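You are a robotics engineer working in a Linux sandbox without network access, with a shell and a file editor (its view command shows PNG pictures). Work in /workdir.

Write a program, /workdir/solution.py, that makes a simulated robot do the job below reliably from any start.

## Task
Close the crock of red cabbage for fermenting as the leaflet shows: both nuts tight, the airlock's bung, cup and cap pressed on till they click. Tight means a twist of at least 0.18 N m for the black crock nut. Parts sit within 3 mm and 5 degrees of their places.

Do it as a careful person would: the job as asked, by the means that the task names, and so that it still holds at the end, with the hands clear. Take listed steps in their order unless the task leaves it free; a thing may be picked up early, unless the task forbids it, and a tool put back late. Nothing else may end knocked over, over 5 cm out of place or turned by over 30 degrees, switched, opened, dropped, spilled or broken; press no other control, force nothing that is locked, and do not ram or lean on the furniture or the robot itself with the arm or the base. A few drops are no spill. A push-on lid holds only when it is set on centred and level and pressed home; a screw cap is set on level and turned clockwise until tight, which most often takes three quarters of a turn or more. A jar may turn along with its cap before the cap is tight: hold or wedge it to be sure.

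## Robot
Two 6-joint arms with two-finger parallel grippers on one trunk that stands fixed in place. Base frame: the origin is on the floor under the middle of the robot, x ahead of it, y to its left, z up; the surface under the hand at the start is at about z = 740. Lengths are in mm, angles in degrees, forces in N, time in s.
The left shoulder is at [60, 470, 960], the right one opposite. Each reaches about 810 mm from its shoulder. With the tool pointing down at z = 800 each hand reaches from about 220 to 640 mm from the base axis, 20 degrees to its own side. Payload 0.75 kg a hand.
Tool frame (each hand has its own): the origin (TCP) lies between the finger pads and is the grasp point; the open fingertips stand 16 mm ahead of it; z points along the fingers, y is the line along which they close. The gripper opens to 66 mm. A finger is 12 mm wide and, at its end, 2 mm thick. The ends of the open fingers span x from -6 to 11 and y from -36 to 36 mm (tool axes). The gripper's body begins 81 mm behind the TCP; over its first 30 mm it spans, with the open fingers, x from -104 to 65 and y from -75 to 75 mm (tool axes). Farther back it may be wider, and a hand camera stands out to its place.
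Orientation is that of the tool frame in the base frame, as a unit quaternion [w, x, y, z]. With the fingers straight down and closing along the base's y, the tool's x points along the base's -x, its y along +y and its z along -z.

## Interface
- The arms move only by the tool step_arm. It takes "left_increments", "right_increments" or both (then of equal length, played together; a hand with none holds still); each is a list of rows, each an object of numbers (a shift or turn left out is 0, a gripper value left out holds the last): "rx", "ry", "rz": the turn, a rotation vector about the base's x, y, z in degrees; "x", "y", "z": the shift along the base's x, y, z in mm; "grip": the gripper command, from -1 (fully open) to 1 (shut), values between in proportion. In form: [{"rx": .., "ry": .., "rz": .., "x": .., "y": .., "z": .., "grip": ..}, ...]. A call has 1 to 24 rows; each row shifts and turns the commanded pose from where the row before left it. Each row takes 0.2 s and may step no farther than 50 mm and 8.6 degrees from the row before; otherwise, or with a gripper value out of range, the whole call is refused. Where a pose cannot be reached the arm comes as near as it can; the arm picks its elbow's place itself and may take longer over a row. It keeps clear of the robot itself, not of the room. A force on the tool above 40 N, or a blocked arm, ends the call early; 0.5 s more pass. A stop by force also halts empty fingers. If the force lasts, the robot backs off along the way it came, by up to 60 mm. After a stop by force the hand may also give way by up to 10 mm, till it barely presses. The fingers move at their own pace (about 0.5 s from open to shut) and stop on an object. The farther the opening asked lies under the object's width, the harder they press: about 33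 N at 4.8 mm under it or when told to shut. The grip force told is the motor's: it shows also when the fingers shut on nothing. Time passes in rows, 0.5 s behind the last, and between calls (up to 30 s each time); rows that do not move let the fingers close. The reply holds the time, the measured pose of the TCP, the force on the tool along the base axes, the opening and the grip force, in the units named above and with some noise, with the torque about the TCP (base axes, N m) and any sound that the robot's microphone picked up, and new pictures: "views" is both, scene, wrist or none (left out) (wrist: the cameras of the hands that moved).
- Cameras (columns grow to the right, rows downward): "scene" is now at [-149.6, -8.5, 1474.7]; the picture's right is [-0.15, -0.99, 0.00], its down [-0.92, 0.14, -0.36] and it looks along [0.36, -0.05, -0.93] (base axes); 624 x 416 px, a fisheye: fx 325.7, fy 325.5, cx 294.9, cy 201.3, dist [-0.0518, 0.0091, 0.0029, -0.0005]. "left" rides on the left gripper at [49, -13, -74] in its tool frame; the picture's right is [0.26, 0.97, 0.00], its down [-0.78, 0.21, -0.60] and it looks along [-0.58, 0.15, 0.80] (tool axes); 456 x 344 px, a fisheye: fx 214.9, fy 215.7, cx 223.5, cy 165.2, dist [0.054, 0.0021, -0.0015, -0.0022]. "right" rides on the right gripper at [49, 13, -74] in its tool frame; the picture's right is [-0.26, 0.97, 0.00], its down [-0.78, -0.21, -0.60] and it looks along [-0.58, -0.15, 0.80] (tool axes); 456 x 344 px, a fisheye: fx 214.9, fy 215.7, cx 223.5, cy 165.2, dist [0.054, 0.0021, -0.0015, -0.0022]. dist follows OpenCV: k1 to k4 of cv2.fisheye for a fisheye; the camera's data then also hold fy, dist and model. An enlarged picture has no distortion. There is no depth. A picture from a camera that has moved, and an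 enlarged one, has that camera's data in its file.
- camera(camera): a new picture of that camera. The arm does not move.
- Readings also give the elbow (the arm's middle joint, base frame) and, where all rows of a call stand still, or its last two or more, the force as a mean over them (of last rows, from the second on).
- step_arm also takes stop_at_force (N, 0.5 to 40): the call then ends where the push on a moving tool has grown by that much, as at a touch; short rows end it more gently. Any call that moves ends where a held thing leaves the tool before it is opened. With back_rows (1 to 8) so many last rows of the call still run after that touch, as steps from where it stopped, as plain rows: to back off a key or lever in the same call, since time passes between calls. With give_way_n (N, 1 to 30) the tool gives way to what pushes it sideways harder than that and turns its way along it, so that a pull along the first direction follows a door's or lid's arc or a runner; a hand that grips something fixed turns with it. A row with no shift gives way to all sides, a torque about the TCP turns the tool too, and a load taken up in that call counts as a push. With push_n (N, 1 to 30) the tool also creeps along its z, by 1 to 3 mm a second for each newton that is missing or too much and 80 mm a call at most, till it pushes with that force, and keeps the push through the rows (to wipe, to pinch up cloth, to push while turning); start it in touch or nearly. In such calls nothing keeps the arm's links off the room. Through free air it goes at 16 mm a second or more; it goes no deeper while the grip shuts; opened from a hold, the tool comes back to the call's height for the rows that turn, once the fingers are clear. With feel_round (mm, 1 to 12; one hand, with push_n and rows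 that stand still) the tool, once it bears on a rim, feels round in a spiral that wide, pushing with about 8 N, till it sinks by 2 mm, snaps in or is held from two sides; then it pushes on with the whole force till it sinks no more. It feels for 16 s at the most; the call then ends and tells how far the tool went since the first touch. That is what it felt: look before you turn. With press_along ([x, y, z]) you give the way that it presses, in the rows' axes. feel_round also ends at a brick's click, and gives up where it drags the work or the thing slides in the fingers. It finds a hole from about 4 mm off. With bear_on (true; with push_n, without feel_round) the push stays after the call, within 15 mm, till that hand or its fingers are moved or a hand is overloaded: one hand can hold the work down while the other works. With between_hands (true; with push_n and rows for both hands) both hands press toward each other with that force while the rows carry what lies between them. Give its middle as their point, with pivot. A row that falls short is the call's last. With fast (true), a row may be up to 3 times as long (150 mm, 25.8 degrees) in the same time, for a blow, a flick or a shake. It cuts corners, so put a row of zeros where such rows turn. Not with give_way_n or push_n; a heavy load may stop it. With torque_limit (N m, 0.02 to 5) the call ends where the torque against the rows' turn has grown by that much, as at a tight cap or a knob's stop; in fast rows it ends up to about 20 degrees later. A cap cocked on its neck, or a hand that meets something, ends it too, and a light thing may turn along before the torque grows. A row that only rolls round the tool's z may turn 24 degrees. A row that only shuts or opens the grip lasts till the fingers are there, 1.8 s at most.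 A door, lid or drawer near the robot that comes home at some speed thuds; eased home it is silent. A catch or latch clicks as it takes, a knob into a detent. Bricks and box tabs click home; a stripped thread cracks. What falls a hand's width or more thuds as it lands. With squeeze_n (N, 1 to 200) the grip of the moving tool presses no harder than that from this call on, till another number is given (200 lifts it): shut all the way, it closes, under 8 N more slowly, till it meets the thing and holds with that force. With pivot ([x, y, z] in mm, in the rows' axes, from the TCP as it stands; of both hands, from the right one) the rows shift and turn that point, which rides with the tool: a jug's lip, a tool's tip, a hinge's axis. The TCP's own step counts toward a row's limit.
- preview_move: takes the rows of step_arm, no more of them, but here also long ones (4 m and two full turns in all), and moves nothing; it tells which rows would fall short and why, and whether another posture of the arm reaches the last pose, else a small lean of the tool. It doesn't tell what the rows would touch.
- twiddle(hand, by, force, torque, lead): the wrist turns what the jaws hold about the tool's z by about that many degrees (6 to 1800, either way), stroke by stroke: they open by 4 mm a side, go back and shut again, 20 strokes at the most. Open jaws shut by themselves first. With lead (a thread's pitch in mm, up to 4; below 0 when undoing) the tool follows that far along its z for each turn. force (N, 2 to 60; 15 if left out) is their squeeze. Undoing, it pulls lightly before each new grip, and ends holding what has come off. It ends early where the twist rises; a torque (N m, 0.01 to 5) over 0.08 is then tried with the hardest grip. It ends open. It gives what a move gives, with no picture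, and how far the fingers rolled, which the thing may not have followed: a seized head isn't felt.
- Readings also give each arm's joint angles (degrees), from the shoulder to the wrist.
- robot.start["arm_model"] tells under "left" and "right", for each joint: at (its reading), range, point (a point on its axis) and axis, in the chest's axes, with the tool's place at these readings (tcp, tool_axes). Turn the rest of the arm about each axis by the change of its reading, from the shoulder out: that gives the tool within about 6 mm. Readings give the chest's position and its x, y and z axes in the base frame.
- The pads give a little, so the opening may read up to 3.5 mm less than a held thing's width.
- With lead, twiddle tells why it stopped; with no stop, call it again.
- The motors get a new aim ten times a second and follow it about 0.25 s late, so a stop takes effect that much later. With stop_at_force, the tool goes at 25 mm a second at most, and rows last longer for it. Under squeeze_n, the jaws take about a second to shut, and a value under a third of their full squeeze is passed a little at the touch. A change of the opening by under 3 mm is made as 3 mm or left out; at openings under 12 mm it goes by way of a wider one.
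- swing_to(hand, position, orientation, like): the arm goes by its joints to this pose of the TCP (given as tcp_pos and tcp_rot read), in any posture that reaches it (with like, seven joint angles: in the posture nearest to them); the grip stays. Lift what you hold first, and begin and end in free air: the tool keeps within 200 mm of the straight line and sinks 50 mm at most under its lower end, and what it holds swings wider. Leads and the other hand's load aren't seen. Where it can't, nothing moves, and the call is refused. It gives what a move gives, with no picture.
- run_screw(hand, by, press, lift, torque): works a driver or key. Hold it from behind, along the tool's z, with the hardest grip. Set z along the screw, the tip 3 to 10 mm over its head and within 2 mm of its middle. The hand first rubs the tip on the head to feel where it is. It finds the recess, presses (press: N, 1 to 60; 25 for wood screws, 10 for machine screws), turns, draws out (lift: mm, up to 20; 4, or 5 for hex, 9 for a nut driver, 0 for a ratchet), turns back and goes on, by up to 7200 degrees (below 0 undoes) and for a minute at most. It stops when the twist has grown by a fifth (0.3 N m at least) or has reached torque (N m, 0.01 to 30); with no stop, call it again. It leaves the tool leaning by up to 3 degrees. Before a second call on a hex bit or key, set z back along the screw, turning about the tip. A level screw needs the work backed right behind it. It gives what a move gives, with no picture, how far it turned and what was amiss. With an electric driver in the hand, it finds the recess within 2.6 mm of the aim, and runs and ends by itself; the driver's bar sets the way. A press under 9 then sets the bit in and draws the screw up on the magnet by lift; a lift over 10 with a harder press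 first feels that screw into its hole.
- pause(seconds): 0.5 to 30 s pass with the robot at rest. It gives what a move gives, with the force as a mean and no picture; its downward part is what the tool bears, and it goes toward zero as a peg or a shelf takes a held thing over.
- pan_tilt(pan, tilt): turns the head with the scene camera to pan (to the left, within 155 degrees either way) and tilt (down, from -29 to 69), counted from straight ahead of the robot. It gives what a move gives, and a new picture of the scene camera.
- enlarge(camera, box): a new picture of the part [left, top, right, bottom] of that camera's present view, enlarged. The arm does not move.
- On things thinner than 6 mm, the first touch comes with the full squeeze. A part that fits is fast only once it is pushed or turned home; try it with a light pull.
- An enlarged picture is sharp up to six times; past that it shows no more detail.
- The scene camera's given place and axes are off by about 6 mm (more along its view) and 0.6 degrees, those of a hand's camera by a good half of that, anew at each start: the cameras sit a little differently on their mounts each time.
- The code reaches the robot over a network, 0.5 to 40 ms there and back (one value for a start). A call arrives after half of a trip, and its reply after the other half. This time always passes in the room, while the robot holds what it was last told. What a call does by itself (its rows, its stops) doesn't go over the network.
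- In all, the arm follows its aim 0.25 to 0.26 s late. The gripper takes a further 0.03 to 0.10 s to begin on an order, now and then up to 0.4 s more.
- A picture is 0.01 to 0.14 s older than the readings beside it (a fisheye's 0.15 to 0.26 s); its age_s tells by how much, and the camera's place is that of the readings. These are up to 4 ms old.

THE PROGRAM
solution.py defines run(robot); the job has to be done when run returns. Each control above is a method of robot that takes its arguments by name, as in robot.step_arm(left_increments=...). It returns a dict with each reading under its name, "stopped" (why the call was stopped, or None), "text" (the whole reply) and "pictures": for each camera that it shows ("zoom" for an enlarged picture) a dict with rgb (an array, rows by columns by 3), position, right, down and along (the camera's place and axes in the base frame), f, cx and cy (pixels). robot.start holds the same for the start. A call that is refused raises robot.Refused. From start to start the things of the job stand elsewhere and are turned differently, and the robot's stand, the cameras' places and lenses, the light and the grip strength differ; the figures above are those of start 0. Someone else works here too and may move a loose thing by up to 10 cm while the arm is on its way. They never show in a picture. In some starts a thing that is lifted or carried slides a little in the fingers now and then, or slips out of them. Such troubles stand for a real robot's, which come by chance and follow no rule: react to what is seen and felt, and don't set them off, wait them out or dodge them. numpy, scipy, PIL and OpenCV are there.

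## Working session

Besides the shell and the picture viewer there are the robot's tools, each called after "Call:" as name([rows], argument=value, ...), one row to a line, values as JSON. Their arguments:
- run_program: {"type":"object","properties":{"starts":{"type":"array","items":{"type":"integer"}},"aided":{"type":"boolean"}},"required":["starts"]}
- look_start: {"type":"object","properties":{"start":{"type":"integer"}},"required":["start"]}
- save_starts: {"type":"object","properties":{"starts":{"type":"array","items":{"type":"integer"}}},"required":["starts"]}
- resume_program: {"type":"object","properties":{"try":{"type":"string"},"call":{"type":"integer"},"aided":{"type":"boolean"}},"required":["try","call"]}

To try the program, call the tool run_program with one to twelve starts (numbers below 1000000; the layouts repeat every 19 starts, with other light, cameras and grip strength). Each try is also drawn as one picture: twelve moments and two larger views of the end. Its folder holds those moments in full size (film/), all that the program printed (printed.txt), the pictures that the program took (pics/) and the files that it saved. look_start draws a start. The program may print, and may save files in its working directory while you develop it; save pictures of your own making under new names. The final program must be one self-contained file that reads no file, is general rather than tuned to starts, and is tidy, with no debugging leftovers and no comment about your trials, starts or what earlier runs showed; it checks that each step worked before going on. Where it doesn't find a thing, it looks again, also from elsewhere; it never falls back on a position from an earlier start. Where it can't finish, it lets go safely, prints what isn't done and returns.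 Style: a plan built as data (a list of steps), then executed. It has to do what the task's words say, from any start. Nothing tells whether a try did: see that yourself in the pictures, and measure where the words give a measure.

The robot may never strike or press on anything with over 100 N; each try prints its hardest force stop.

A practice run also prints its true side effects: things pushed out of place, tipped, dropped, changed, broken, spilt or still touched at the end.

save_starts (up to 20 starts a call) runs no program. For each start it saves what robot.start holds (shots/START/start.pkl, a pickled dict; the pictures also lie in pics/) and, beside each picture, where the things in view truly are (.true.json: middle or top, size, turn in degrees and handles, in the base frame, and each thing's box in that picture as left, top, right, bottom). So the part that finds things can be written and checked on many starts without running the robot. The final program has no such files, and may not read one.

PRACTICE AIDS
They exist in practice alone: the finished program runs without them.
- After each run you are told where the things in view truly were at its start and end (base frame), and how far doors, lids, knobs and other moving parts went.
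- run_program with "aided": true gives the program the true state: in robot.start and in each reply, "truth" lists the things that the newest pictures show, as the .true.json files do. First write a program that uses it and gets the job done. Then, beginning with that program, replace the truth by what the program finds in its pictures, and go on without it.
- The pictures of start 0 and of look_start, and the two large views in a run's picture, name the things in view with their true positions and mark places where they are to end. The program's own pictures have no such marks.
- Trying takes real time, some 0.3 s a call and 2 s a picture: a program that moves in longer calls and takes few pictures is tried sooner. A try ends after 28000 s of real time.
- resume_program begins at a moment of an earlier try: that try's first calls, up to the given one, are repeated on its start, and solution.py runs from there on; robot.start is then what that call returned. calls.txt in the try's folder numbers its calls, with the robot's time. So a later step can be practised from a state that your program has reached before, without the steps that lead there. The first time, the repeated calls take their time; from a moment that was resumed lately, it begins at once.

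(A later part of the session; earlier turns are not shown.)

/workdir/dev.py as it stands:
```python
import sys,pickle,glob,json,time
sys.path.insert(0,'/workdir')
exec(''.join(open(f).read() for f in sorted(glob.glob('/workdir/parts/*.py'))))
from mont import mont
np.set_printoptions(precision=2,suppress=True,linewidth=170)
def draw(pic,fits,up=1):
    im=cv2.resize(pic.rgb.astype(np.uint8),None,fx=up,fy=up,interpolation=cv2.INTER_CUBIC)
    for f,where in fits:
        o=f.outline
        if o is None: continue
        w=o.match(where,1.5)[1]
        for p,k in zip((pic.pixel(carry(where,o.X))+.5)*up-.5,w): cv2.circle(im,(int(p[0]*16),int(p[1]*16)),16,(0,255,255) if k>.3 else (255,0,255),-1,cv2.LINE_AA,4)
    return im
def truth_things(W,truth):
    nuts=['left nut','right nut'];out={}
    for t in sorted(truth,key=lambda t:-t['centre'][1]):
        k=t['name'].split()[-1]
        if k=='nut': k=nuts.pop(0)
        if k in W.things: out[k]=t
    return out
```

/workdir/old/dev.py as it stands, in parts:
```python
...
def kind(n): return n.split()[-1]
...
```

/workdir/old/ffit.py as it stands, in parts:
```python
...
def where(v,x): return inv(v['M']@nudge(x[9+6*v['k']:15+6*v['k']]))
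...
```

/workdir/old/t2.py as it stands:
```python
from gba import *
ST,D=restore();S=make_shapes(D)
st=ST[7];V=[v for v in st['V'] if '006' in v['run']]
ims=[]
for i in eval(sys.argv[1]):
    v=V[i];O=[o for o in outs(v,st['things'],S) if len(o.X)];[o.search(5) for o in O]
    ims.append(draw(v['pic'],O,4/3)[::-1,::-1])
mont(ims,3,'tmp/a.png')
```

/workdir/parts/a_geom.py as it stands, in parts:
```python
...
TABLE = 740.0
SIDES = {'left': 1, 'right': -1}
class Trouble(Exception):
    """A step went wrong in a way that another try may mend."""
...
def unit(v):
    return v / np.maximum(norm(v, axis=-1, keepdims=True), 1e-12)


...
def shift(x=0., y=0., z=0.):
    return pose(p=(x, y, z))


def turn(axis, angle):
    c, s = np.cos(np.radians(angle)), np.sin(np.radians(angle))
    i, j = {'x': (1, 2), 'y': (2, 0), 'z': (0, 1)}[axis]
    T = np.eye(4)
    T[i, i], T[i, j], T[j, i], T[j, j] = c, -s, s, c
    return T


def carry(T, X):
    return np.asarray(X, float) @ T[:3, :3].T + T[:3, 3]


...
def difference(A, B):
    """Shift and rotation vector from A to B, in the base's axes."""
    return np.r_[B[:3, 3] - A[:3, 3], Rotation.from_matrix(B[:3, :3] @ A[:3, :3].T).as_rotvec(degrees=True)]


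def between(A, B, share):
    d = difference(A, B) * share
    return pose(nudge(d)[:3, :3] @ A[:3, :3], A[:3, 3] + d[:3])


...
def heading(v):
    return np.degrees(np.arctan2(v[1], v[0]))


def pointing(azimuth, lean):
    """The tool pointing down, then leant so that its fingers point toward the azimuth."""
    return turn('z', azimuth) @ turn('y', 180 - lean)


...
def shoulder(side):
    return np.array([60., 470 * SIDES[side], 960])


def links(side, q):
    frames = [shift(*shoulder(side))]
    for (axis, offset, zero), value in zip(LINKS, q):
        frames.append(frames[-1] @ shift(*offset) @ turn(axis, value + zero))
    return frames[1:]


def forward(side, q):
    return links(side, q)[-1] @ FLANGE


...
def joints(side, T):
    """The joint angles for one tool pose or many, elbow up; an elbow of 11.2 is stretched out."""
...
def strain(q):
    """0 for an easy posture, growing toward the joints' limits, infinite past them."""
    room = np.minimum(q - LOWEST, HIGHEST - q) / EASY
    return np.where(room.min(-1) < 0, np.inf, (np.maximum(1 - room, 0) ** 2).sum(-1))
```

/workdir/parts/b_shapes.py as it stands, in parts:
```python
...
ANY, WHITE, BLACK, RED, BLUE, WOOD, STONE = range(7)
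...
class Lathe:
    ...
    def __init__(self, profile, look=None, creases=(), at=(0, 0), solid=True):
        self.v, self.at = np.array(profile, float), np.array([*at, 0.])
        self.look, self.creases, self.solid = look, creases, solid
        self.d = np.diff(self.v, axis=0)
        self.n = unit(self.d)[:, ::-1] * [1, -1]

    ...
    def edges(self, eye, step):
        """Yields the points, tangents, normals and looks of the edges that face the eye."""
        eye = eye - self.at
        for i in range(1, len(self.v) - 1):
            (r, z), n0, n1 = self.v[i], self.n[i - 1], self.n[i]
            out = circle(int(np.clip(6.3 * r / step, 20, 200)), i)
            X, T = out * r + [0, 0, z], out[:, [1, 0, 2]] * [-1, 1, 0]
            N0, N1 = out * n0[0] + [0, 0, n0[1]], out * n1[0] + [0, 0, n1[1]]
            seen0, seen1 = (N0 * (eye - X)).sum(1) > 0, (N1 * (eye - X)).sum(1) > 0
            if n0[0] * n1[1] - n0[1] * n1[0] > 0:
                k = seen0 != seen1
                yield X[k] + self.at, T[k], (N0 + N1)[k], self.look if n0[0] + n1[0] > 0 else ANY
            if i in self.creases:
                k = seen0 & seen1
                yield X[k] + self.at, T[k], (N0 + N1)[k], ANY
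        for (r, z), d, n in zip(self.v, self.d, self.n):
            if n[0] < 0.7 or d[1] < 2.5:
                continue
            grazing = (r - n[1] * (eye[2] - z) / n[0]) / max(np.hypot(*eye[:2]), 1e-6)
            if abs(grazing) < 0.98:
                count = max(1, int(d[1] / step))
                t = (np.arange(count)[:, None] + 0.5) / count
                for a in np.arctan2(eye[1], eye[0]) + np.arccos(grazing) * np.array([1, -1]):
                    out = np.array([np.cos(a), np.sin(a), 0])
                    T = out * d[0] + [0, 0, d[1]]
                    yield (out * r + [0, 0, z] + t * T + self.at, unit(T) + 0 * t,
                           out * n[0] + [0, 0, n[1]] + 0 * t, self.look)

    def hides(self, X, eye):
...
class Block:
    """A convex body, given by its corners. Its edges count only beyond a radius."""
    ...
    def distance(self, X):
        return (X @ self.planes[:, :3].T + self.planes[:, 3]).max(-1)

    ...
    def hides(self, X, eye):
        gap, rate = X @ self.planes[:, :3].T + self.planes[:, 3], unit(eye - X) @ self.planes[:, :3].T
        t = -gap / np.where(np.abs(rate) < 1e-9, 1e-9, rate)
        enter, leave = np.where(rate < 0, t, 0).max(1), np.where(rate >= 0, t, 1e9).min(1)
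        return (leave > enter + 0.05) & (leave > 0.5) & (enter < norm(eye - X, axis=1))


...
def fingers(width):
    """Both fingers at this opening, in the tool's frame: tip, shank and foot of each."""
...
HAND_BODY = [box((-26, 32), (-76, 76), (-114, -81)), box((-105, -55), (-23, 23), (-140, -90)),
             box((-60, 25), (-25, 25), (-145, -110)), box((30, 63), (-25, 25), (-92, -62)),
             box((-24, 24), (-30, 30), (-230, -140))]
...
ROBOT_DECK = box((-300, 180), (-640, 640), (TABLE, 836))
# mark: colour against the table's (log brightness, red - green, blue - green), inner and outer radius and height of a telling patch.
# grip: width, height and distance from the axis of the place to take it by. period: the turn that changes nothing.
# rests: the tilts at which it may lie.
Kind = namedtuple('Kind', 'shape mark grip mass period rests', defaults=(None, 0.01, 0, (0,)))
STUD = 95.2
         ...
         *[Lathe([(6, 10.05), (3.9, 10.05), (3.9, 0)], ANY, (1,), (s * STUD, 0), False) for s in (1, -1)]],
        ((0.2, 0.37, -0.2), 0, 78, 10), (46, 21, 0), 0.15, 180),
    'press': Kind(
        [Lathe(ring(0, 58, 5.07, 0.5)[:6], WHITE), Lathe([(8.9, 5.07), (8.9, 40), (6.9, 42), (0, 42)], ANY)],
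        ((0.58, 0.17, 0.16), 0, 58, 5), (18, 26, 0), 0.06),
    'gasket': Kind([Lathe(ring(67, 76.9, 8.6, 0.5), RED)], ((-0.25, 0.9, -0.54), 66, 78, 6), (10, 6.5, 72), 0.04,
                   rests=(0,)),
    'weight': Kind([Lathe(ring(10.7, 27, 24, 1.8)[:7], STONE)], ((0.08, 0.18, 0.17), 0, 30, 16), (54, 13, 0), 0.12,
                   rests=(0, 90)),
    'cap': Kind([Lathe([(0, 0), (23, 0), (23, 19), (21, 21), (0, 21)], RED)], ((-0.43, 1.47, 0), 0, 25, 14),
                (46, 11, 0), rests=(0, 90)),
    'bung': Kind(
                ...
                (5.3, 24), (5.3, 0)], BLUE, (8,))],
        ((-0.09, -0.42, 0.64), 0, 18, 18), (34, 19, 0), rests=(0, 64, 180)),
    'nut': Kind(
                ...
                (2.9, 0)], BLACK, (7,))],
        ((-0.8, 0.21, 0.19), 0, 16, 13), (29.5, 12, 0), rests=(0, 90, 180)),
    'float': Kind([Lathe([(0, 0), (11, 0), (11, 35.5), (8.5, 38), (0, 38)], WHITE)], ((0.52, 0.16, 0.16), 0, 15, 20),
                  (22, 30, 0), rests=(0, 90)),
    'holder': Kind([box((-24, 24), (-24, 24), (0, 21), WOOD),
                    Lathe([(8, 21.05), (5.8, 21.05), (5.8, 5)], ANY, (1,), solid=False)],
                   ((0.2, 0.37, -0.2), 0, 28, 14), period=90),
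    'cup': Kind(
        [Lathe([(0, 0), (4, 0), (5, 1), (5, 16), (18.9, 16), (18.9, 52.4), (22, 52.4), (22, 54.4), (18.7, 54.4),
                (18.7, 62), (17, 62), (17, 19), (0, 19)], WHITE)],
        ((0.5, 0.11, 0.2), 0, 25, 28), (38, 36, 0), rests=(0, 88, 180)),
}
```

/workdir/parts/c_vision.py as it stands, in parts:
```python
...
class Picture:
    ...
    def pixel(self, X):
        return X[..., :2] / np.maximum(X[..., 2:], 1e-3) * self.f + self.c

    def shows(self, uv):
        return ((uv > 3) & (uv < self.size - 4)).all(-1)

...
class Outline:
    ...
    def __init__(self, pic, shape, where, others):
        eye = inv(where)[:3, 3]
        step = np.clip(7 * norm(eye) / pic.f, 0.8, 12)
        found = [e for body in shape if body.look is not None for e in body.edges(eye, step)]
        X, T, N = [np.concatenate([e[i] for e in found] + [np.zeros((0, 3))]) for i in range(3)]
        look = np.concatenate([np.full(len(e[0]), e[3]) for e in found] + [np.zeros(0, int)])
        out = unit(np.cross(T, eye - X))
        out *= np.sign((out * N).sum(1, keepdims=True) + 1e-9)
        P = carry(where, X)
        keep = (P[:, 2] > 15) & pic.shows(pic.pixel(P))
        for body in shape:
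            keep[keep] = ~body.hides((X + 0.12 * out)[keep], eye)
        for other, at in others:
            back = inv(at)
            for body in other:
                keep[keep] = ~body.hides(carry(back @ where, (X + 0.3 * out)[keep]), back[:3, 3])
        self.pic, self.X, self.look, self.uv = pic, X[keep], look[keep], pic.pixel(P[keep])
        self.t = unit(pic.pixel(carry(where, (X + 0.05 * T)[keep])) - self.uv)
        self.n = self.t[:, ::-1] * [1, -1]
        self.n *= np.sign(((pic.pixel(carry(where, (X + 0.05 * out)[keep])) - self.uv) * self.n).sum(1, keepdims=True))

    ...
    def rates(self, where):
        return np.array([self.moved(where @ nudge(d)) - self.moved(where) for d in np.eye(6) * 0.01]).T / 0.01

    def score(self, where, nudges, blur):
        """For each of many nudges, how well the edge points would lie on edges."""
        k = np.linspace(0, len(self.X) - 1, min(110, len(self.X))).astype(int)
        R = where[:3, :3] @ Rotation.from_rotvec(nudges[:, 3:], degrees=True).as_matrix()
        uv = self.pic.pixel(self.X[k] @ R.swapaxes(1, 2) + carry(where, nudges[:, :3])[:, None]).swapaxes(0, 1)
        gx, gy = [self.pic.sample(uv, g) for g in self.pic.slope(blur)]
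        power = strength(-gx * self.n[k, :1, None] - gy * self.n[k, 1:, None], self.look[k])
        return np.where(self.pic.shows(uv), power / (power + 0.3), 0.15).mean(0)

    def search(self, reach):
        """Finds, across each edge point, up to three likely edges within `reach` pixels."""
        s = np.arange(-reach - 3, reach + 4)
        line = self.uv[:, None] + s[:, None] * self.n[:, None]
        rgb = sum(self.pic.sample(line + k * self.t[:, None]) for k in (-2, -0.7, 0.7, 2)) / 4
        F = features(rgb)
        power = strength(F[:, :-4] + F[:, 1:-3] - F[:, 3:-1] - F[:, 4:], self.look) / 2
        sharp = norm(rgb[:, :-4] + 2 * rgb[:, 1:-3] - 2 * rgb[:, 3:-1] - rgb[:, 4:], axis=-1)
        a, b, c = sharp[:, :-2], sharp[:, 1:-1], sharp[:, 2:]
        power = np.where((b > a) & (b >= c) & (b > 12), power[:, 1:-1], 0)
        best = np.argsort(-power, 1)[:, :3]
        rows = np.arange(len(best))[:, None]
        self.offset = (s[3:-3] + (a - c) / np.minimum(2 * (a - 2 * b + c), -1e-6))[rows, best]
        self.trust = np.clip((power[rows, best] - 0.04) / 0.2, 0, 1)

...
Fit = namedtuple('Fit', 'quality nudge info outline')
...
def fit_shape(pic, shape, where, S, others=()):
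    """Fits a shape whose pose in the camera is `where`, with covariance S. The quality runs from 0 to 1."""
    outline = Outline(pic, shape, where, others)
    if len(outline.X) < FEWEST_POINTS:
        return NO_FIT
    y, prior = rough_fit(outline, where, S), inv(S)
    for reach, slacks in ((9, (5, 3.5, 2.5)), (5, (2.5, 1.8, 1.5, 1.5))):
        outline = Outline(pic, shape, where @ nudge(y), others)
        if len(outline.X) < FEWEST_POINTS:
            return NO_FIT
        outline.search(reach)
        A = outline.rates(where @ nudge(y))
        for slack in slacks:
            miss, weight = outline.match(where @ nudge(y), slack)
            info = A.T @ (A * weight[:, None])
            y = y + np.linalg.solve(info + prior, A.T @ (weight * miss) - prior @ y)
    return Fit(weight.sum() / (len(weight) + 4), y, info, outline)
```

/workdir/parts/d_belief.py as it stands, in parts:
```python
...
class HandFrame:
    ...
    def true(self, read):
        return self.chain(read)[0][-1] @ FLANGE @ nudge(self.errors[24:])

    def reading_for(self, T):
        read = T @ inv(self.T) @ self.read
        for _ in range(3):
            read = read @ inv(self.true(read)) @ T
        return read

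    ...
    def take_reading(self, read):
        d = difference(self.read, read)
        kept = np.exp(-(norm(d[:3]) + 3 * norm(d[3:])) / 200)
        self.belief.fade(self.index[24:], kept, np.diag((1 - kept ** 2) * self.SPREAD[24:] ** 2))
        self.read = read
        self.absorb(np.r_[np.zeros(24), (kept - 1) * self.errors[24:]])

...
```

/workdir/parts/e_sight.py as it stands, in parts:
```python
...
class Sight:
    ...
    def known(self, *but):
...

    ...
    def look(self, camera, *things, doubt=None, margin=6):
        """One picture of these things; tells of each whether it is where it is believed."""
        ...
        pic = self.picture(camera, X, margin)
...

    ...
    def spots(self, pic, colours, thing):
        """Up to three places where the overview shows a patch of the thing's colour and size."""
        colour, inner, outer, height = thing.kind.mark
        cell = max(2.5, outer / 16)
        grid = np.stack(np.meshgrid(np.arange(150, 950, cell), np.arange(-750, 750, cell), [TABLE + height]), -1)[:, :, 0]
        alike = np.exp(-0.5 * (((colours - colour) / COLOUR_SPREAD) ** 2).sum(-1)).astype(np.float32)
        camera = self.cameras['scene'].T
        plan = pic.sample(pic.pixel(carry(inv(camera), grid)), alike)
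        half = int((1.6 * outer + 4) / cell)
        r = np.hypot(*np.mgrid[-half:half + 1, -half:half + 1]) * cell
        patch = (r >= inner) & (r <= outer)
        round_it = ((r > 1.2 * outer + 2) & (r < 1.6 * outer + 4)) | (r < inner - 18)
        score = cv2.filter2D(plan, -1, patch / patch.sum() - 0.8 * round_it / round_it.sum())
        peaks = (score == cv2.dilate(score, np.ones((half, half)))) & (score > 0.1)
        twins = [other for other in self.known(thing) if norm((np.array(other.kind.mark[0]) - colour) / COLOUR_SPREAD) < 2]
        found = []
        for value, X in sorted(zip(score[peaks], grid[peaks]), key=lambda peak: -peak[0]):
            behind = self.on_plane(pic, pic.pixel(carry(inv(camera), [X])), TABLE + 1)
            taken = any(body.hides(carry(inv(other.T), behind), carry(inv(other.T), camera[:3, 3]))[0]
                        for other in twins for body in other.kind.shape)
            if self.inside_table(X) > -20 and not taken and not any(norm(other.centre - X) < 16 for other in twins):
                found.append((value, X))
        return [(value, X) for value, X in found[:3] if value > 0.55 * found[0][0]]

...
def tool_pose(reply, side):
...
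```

View /workdir/tmp/a.png

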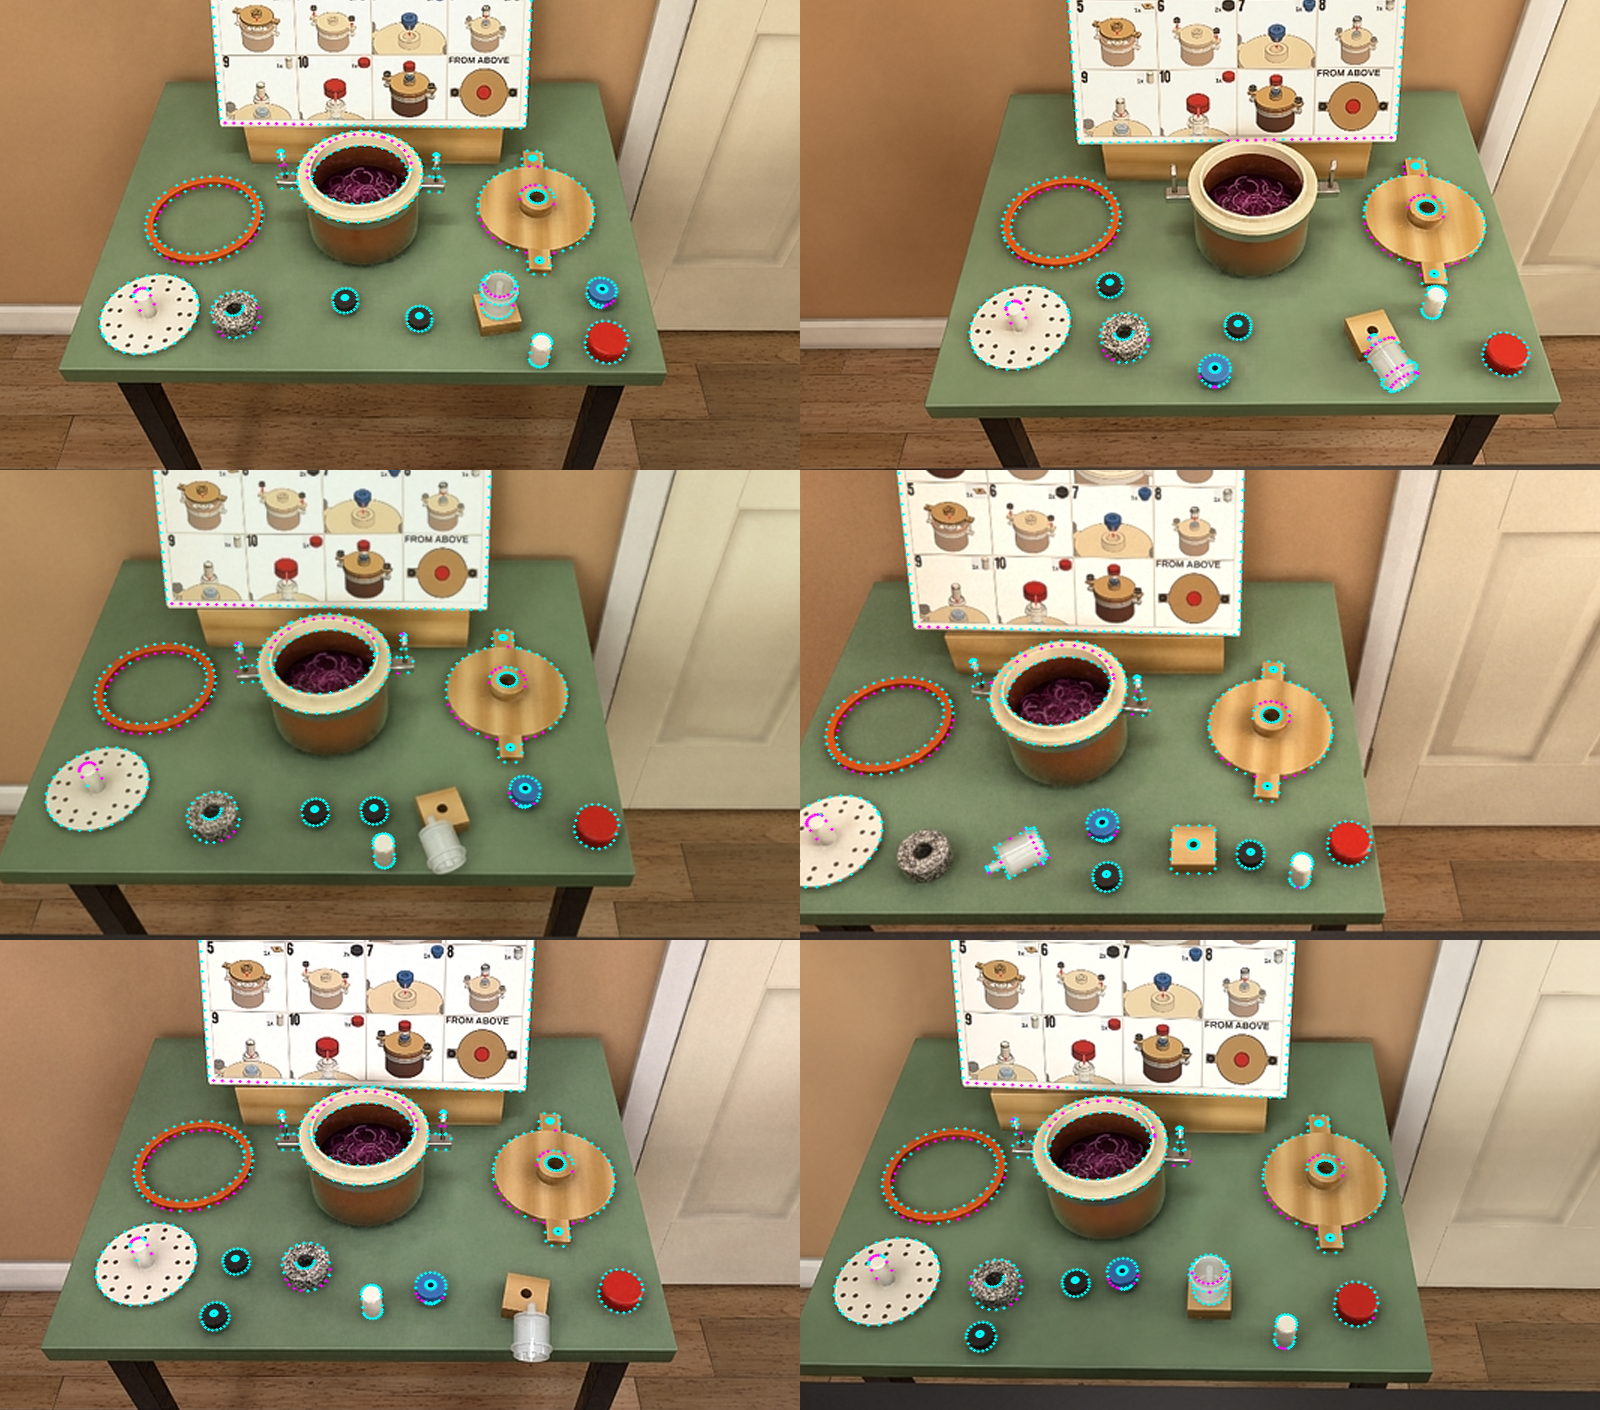

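```bash
cd /workdir && python3 - <<'EOF'
def sub(f,*pairs):
    s=open(f).read()
    for a,b in pairs:
        assert a in s,(f,a); s=s.replace(a,b)
    open(f,'w').write(s)
sub('parts/b_shapes.py',("self.look if n0[0] + n1[0] > 0 else ANY","self.look"),
 ("""# grip: width, height and distance from the axis of the place to take it by. period: the turn that changes nothing.
# rests: the tilts at which it may lie.
""","""# period: the turn that changes nothing (0: any). rests: the tilts at which it may lie.
# A grip has a width, a depth between the fingertips, heights to choose from, and a distance from the axis.
Grip = namedtuple('Grip', 'width depth heights offset squeeze', defaults=(0, 200))
"""),
 ("(46, 21, 0)","Grip(46, 7, (21,))"),("(18, 26, 0)","Grip(18, 10, (28,))"),("(10, 6.5, 72), 0.04,\n                   rests=(0,))","Grip(10, 3, (7,), 72), 0.04)"),
 ("(54, 13, 0)","Grip(54, 8, (14,))"),("(46, 11, 0)","Grip(46, 7, (12,))"),("(34, 19, 0)","Grip(34, 6, (19,))"),("(29.5, 12, 0)","Grip(29.5, 6, (12,))"),("(22, 30, 0)","Grip(22, 5, (33,))"),("(38, 36, 0)","Grip(38, 7, (38, 28))"))
s=open('parts/b_shapes.py').read()
i,j,k=s.index("    'holder': Kind("),s.index("    'cup': Kind("),s.rindex("}\n")
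open('parts/b_shapes.py','w').write(s[:i]+s[j:k]+s[i:j]+s[k:])
sub('parts/c_vision.py',("""        self.pic, self.X, self.look, self.uv = pic, X[keep], look[keep], pic.pixel(P[keep])
""","""        beyond = (X + 0.7 * out + 300 * unit(X + 0.7 * out - eye))[keep]
        inner = np.any([body.hides(beyond, eye) for body in shape], 0)
        self.pic, self.X, self.uv = pic, X[keep], pic.pixel(P[keep])
        self.look, self.worth = np.where(inner, ANY, look[keep]), np.where(inner | (look[keep] == ANY), 0.3, 1)
"""),
("return np.where(self.pic.shows(uv), power / (power + 0.3), 0.15).mean(0)","return np.average(np.where(self.pic.shows(uv), power / (power + 0.3), 0.15), 0, self.worth[k])"),
("        a, b, c = sharp","        sharp = np.where((self.look == STONE)[:, None], 400 * power, sharp)\n        a, b, c = sharp"),
("Fit(weight.sum() / (len(weight) + 4), y","Fit(weight @ outline.worth / (outline.worth.sum() + 3), y"))
sub('parts/e_sight.py',("for other in twins for body in other.kind.shape)","for other in twins for body in other.kind.shape if body.look is not None)"))
EOF
cat > sub.py <<'EOF'
def sub(f,*pairs):
    f='/workdir/parts/'+f+'.py' if '/' not in f else f
    s=open(f).read()
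    for a,b in pairs:
        assert s.count(a)==1,(f,s.count(a),a); s=s.replace(a,b)
    open(f,'w').write(s)
def cut(f,start,end,new):
    f='/workdir/parts/'+f+'.py' if '/' not in f else f
    s=open(f).read();assert s.count(start)==1,(s.count(start),start);i=s.index(start);j=s.index(end,i+1) if end else len(s)
    open(f,'w').write(s[:i]+new+s[j:])
EOF
cat > parts/f_arm.py <<'EOF'
# ---------------------------------------------------------------- Keeping clear

class Hand:
    """The hand's bulk at an opening, with what it holds. All but the fingertips keep a wider berth."""

    def __init__(self, width, held=None):
        self.blocks = fingers(width) + HAND_BODY
        berth = [0, 2, 6] * 2 + [8] * len(HAND_BODY)
        if held is not None:
            low, high = held.cloud.min(0), held.cloud.max(0)
            self.blocks.append(Block(carry(held.local, list(product(*zip(low, high))))))
            berth.append(0)
        self.planes = np.concatenate([block.planes - [0, 0, 0, gap] for block, gap in zip(self.blocks, berth)])
        self.firsts = np.cumsum([0] + [len(block.planes) for block in self.blocks[:-1]])
        self.corners = np.concatenate([block.v for block in self.blocks])
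        self.berth = np.repeat(berth, 8)

    def room(self, T, cloud):
        """The least gap to the table, the robot's deck and the points of the cloud."""
        corners = carry(T, self.corners)
        gap = (np.minimum(corners[:, 2] - TABLE, ROBOT_DECK.distance(corners) - 6) - self.berth).min()
        X = carry(inv(T), cloud[((cloud > corners.min(0) - 40) & (cloud < corners.max(0) + 40)).all(1)])
        if len(X):
            gap = min(gap, np.maximum.reduceat(self.planes[:, :3] @ X.T + self.planes[:, 3:], self.firsts).min())
        return gap


def cloud_of(things):
    return np.concatenate([carry(thing.T, thing.cloud) for thing in things] + [np.zeros((0, 3))])


# ---------------------------------------------------------------- Moving an arm

class Arm:
    """Moves one hand to true poses. Its aim leads each joint by what that joint's friction swallows."""
    FRICTION = np.array([0.15, 1.05, 0.3, 0.15, 0.2, 0.15])
    SOFTNESS = np.array([1.4, 0.8, 0.3, 4.5, 1.6, 5.5])
    REACH = 588

    def __init__(self, robot, sight, side):
        self.robot, self.sight, self.side, self.frame = robot, sight, side, sight.hands[side]
        self.aim, self.lead, self.held = self.q, np.zeros(6), None
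        self.reply, self.sounds = robot.start, []

    @property
    def q(self):
        return joints(self.side, self.frame.read)

    @property
    def T(self):
        return self.frame.T

    @property
    def width(self):
        return self.sight.widths[self.side]

    def joints_for(self, T):
        return joints(self.side, self.frame.reading_for(T))

    def take(self, reply):
        for side, hand in self.sight.hands.items():
            hand.take_reading(tool_pose(reply, side))
            self.sight.widths[side] = reply[side + '_gripper_width']
        self.reply = reply
        self.sounds += [str(value) for key, value in reply.items() if 'sound' in key]
        return reply

    def send(self, rows, **options):
        for first in range(0, len(rows), 24):
            self.take(self.robot.step_arm(**{self.side + '_increments': rows[first:first + 24]}, **options))
            if self.reply['stopped']:
                break
        return self.reply['stopped']

    def follow(self, path, wrench=None, rest=1, **options):
        """Runs through these joint angles. With a wrench (N, N m) the hand is in touch, and bears on with it."""
        load = np.zeros(6) if wrench is None else self.SOFTNESS * self.torques(wrench)
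        aims, last = [self.aim], self.q
        for q in path:
            moves = np.abs(q - last) > 0.05
            self.lead = np.where(moves, self.FRICTION * np.sign(q - last), self.lead)
            if len(aims) == 1:
                aims.append(last + self.lead + load)
            aims.append(q + self.lead + load)
            last = np.where(moves, q, last)
        poses, rows = [forward(self.side, aim) for aim in aims], []
        for A, B in zip(poses, poses[1:]):
            d = difference(A, B)
            count = int(max(norm(d[:3]) / (40 if wrench is None else 12), norm(d[3:]) / 8)) + 1
            rows += [dict(zip(('x', 'y', 'z', 'rx', 'ry', 'rz'), map(float, d / count)))] * count
        stopped = self.send(rows + [{'x': 0}] * rest, **options)
        self.aim = aims[-1]
        if wrench is None or stopped:
            self.lead = np.clip(self.aim - self.q, -self.FRICTION, self.FRICTION)
            self.aim = self.q + self.lead
        if stopped:
            raise Trouble('the %s arm was stopped: %s' % (self.side, stopped))

    def torques(self, wrench):
        J = rates(links(self.side, self.q), self.frame.read[:3, 3])
        return (np.degrees(J[:3]) / 1000).T @ wrench[:3] + J[3:].T @ wrench[3:]

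    def line(self, A, B, pace):
        d = difference(A, B)
        count = int(max(norm(d[:3]) / pace, norm(d[3:]) / 5)) + 1
        return [self.joints_for(between(A, B, (k + 1) / count)) for k in range(count)]

    def move(self, T, tolerance=3, pace=12):
        """Goes straight to T, and corrects until it is there."""
        for _ in range(6):
            self.follow(self.line(self.T, T, pace))
            miss = difference(self.T, T)
            if norm(miss[:3] * [1, 1, 0.6]) < tolerance and norm(miss[3:]) < tolerance:
                break
        return miss

    def rise(self, height, tolerance=8):
        self.move(self.within_reach(shift(z=height) @ self.T), tolerance, 8)

    def within_reach(self, T):
        wrist = T[:3, 3] - 200 * T[:3, 2] - shoulder(self.side)
        excess = max(0, norm(wrist[:2]) - np.sqrt(max(self.REACH ** 2 - wrist[2] ** 2, 0)))
        return shift(*-excess * unit(wrist[:2])) @ T

    def travel(self, T, tolerance=6):
        """Goes up, across and down to T, as low as is clear of all things."""
        hand, cloud = Hand(self.width, self.held), cloud_of(self.sight.known(self.held))
        need = min(25, hand.room(self.T, cloud) + 4, hand.room(T, cloud) + 4)
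        for height in range(760, 1200, 30):
            A, B = [self.within_reach(shift(z=max(0, height - P[2, 3])) @ P) for P in (self.T, T)]
            qa, qb = self.joints_for(A), self.joints_for(B)
            count = int(max(np.abs(qb - qa).max() / 4, norm(B[:3, 3] - A[:3, 3]) / 22)) + 1
            across = qa + (qb - qa) * (0.5 - 0.5 * np.cos(np.linspace(0, np.pi, count + 1)[1:, None]))
            if all(hand.room(self.frame.true(forward(self.side, q)), cloud) > max(need, 12) for q in across):
                break
        self.follow(self.line(self.T, A, 15) + list(across) + self.line(B, T, 15), rest=2)
        miss = difference(self.T, T)
        if norm(miss[:3]) > tolerance:
            miss = self.move(T, tolerance)
        if norm(miss[:3]) > 20:
            raise Trouble('the %s hand falls short by %.0f mm' % (self.side, norm(miss[:3])))

    def open(self, width):
        self.send([{'grip': float(np.clip(1 - width / 33, -1, 1))}, {'x': 0}])

    def shut(self, squeeze=200):
        self.send([{'grip': 1}] + [{'x': 0}] * 3, squeeze_n=squeeze)

    def park(self):
        T = shift(270, 490 * SIDES[self.side], 1070) @ pointing(0, 10)
        if norm(difference(self.T, T)[:3]) > 40:
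            self.travel(T, 20)


EOF
cat > parts/g_choose.py <<'EOF'
# ---------------------------------------------------------------- Choosing arm and grasp

LEANS = np.arange(-75, 76, 7.5)
YAWS = np.arange(0, 360, 15)
OPEN = 66


def grasps(grip):
    """The hand's poses on a thing, by height, lean and yaw."""
    pad = shift(-2.8, 0, grip.depth - 16)
    holds = [[shift(0, side * grip.offset, height) @ pointing(0, lean) @ pad for lean in LEANS]
             for height in grip.heights for side in ((1, -1) if grip.offset else (0,))]
    return np.array([turn('z', yaw) for yaw in YAWS]) @ np.array(holds)[:, :, None]


def level_yaw(T):
    """A round thing's pose, turned about its axis so that its y axis is level."""
    return T @ turn('z', heading(T[2, :2]))


def posture_costs(side, poses, lift):
    """How awkward it is to come down on each of these poses from `lift` above."""
    flat = poses.reshape(-1, 4, 4)
    low, high = joints(side, flat), joints(side, shift(z=lift) @ flat)
    return (strain(low) + 0.5 * strain(high) + (low[:, 3] / 120) ** 2 + (low[:, 5] / 200) ** 2).reshape(poses.shape[:-2])


def room_costs(poses, costs, hand, cloud):
    """Adds how tight it is at each pose; those far worse than the best aren't tried."""
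    costs = costs.copy()
    for k in map(tuple, np.argwhere(np.isfinite(costs))):
        gap = hand.room(poses[k], cloud)
        if gap > 0.3:
            gap = min(gap, hand.room(shift(z=35) @ poses[k], cloud))
        costs[k] += 4 / (gap + 0.5) if gap > 0.3 else np.inf
    return costs


def opening(grip):
    return min(OPEN, grip.width + 14)


class Chooser:
    """Finds the hand and grasp that take a thing to its goal, if need be by way of a stop on the table."""

    def __init__(self, sight, thing, goal, lift, upright=1.):
        self.sight, self.thing, self.grasps = sight, thing, grasps(thing.kind.grip)
        self.cloud = cloud_of(sight.known(thing))
        self.start = thing.T if thing.kind.period else level_yaw(thing.T)
        self.picks = {side: self.costs(side, self.start, 50) for side in SIDES}
        leaning = upright * (LEANS[:, None] / 40) ** 2
        self.puts = {side: self.costs(side, goal, lift) + leaning for side in SIDES}

    def costs(self, side, T, lift, careful=True):
        poses = T @ self.grasps
        costs = posture_costs(side, poses, lift) + 0.3 * np.arange(len(poses))[:, None, None] * (not self.thing.kind.grip.offset)
        costs += 6 * poses[..., 2, 1] ** 2 * (abs(T[2, 2]) < 0.7)
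        if not careful:
            return costs
        return room_costs(poses, costs, Hand(opening(self.thing.kind.grip)), np.r_[self.cloud, carry(T, self.thing.cloud)])

    def hop(self, pick, put):
        """The least cost of a pick and a put with the same hold, and that grasp."""
        if self.thing.kind.period:
            total = pick + np.minimum(put, np.roll(put, len(YAWS) // 2, -1))
        else:
            total = pick + put.min(-1, keepdims=True)
        best = np.unravel_index(total.argmin(), total.shape)
        return total[best], self.grasps[best]

    def direct(self):
        return min(((*self.hop(self.picks[side], self.puts[side]), side) for side in SIDES), key=lambda way: way[0])


EOF
python3 t2.py | cut -c1-220
```

```text
t21 20 8 lea:1,0.4,? cro:1,0.9,7 lid:1,0.7,9 pre:1,0.9,5 gas:1,0.5,6 wei:1,0.7,7 cap:1,0.6,9 bun:1,0.7,9 lef:2,0.7,9 rig:1,0.7,9 flo:3,0.7,9 cup:2,0.8,8/87 hol:3,0.7,? 85
t22 20 8 lea:1,0.5,? cro:1,0.9,2 lid:1,0.7,5 pre:1,0.9,0 gas:1,0.6,1 wei:2,0.7,NO/90 cap:1,0.6,6 bun:1,0.7,5 lef:2,0.6,3 rig:1,0.6,3 flo:3,0.7,3 cup:1,0.8,6/80 hol:3,0.7,? 85
t23 21 8 lea:1,0.3,? cro:1,0.8,7 lid:1,0.7,9 pre:1,0.8,5 gas:1,0.6,3 wei:3,0.7,5 cap:1,0.6,9 bun:1,0.7,10 lef:2,0.7,6 rig:1,0.6,7 flo:3,0.6,7 cup:1,0.7,8/8 hol:3,0.7,NO 0
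t24 19 7 lea:1,0.3,? cro:1,0.7,7 lid:1,0.6,7 pre:1,0.8,9 gas:1,0.5,10 wei:1,0.7,9 cap:1,0.5,7 bun:1,0.6,10 lef:2,0.6,9 rig:1,0.6,8 flo:3,0.5,6 cup:1,0.8,7/96 hol:3,0.7,NO 96
t27 21 8 lea:1,0.4,? cro:1,0.9,9 lid:1,0.7,12 pre:1,0.9,6 gas:1,0.6,5 wei:2,0.7,6 cap:1,0.6,11 bun:1,0.7,10 lef:2,0.7,8 rig:1,0.7,8 flo:3,0.7,8 cup:2,0.8,7/89 hol:3,0.7,NO 96
t28 19 7 lea:1,0.4,? cro:1,0.9,2 lid:1,0.7,2 pre:1,0.9,2 gas:1,0.5,3 wei:1,0.7,1 cap:1,0.6,2 bun:1,0.7,2 lef:2,0.7,2 rig:1,0.6,2 flo:3,0.6,1 cup:1,0.8,3/87 hol:3,0.7,? 85
t29 20 8 lea:1,0.4,? cro:1,0.9,9 lid:1,0.8,10 pre:1,0.9,7 gas:1,0.6,8 wei:2,0.7,8 cap:1,0.6,9 bun:1,0.7,9 lef:2,0.7,9 rig:1,0.7,8 flo:3,0.7,8 cup:1,0.8,NO/180 hol:3,0.7,NO 102
t32 21 9 lea:1,0.4,? cro:1,0.9,5 lid:1,0.7,2 pre:1,0.9,10 gas:1,0.6,9 wei:2,0.7,7 cap:1,0.6,2 bun:1,0.7,5 lef:2,0.7,7 rig:1,0.7,6 flo:3,0.7,4 cup:2,0.8,12/7 hol:3,0.6,NO 0
t33 21 9 lea:1,0.4,? cro:1,0.9,19 lid:1,0.7,19 pre:1,0.9,21 gas:1,0.6,23 wei:3,0.7,20 cap:1,0.6,17 bun:1,0.6,18 lef:2,0.6,19 rig:1,0.6,19 flo:3,0.7,15 cup:1,0.8,16/5 hol:3,0.7,NO 4
t34 20 8 lea:1,0.4,? cro:1,0.8,11 lid:1,0.7,9 pre:1,0.9,10 gas:1,0.6,9 wei:2,0.7,9 cap:1,0.6,10 bun:1,0.6,9 lef:2,0.6,10 rig:1,0.6,10 flo:3,0.6,11 cup:1,0.7,NO/180 hol:3,0.7,? 85
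[[ 281.06  354.21]
 [ 283.68 -335.3 ]
 [ 820.04 -333.26]
 [ 817.42  356.25]]
```

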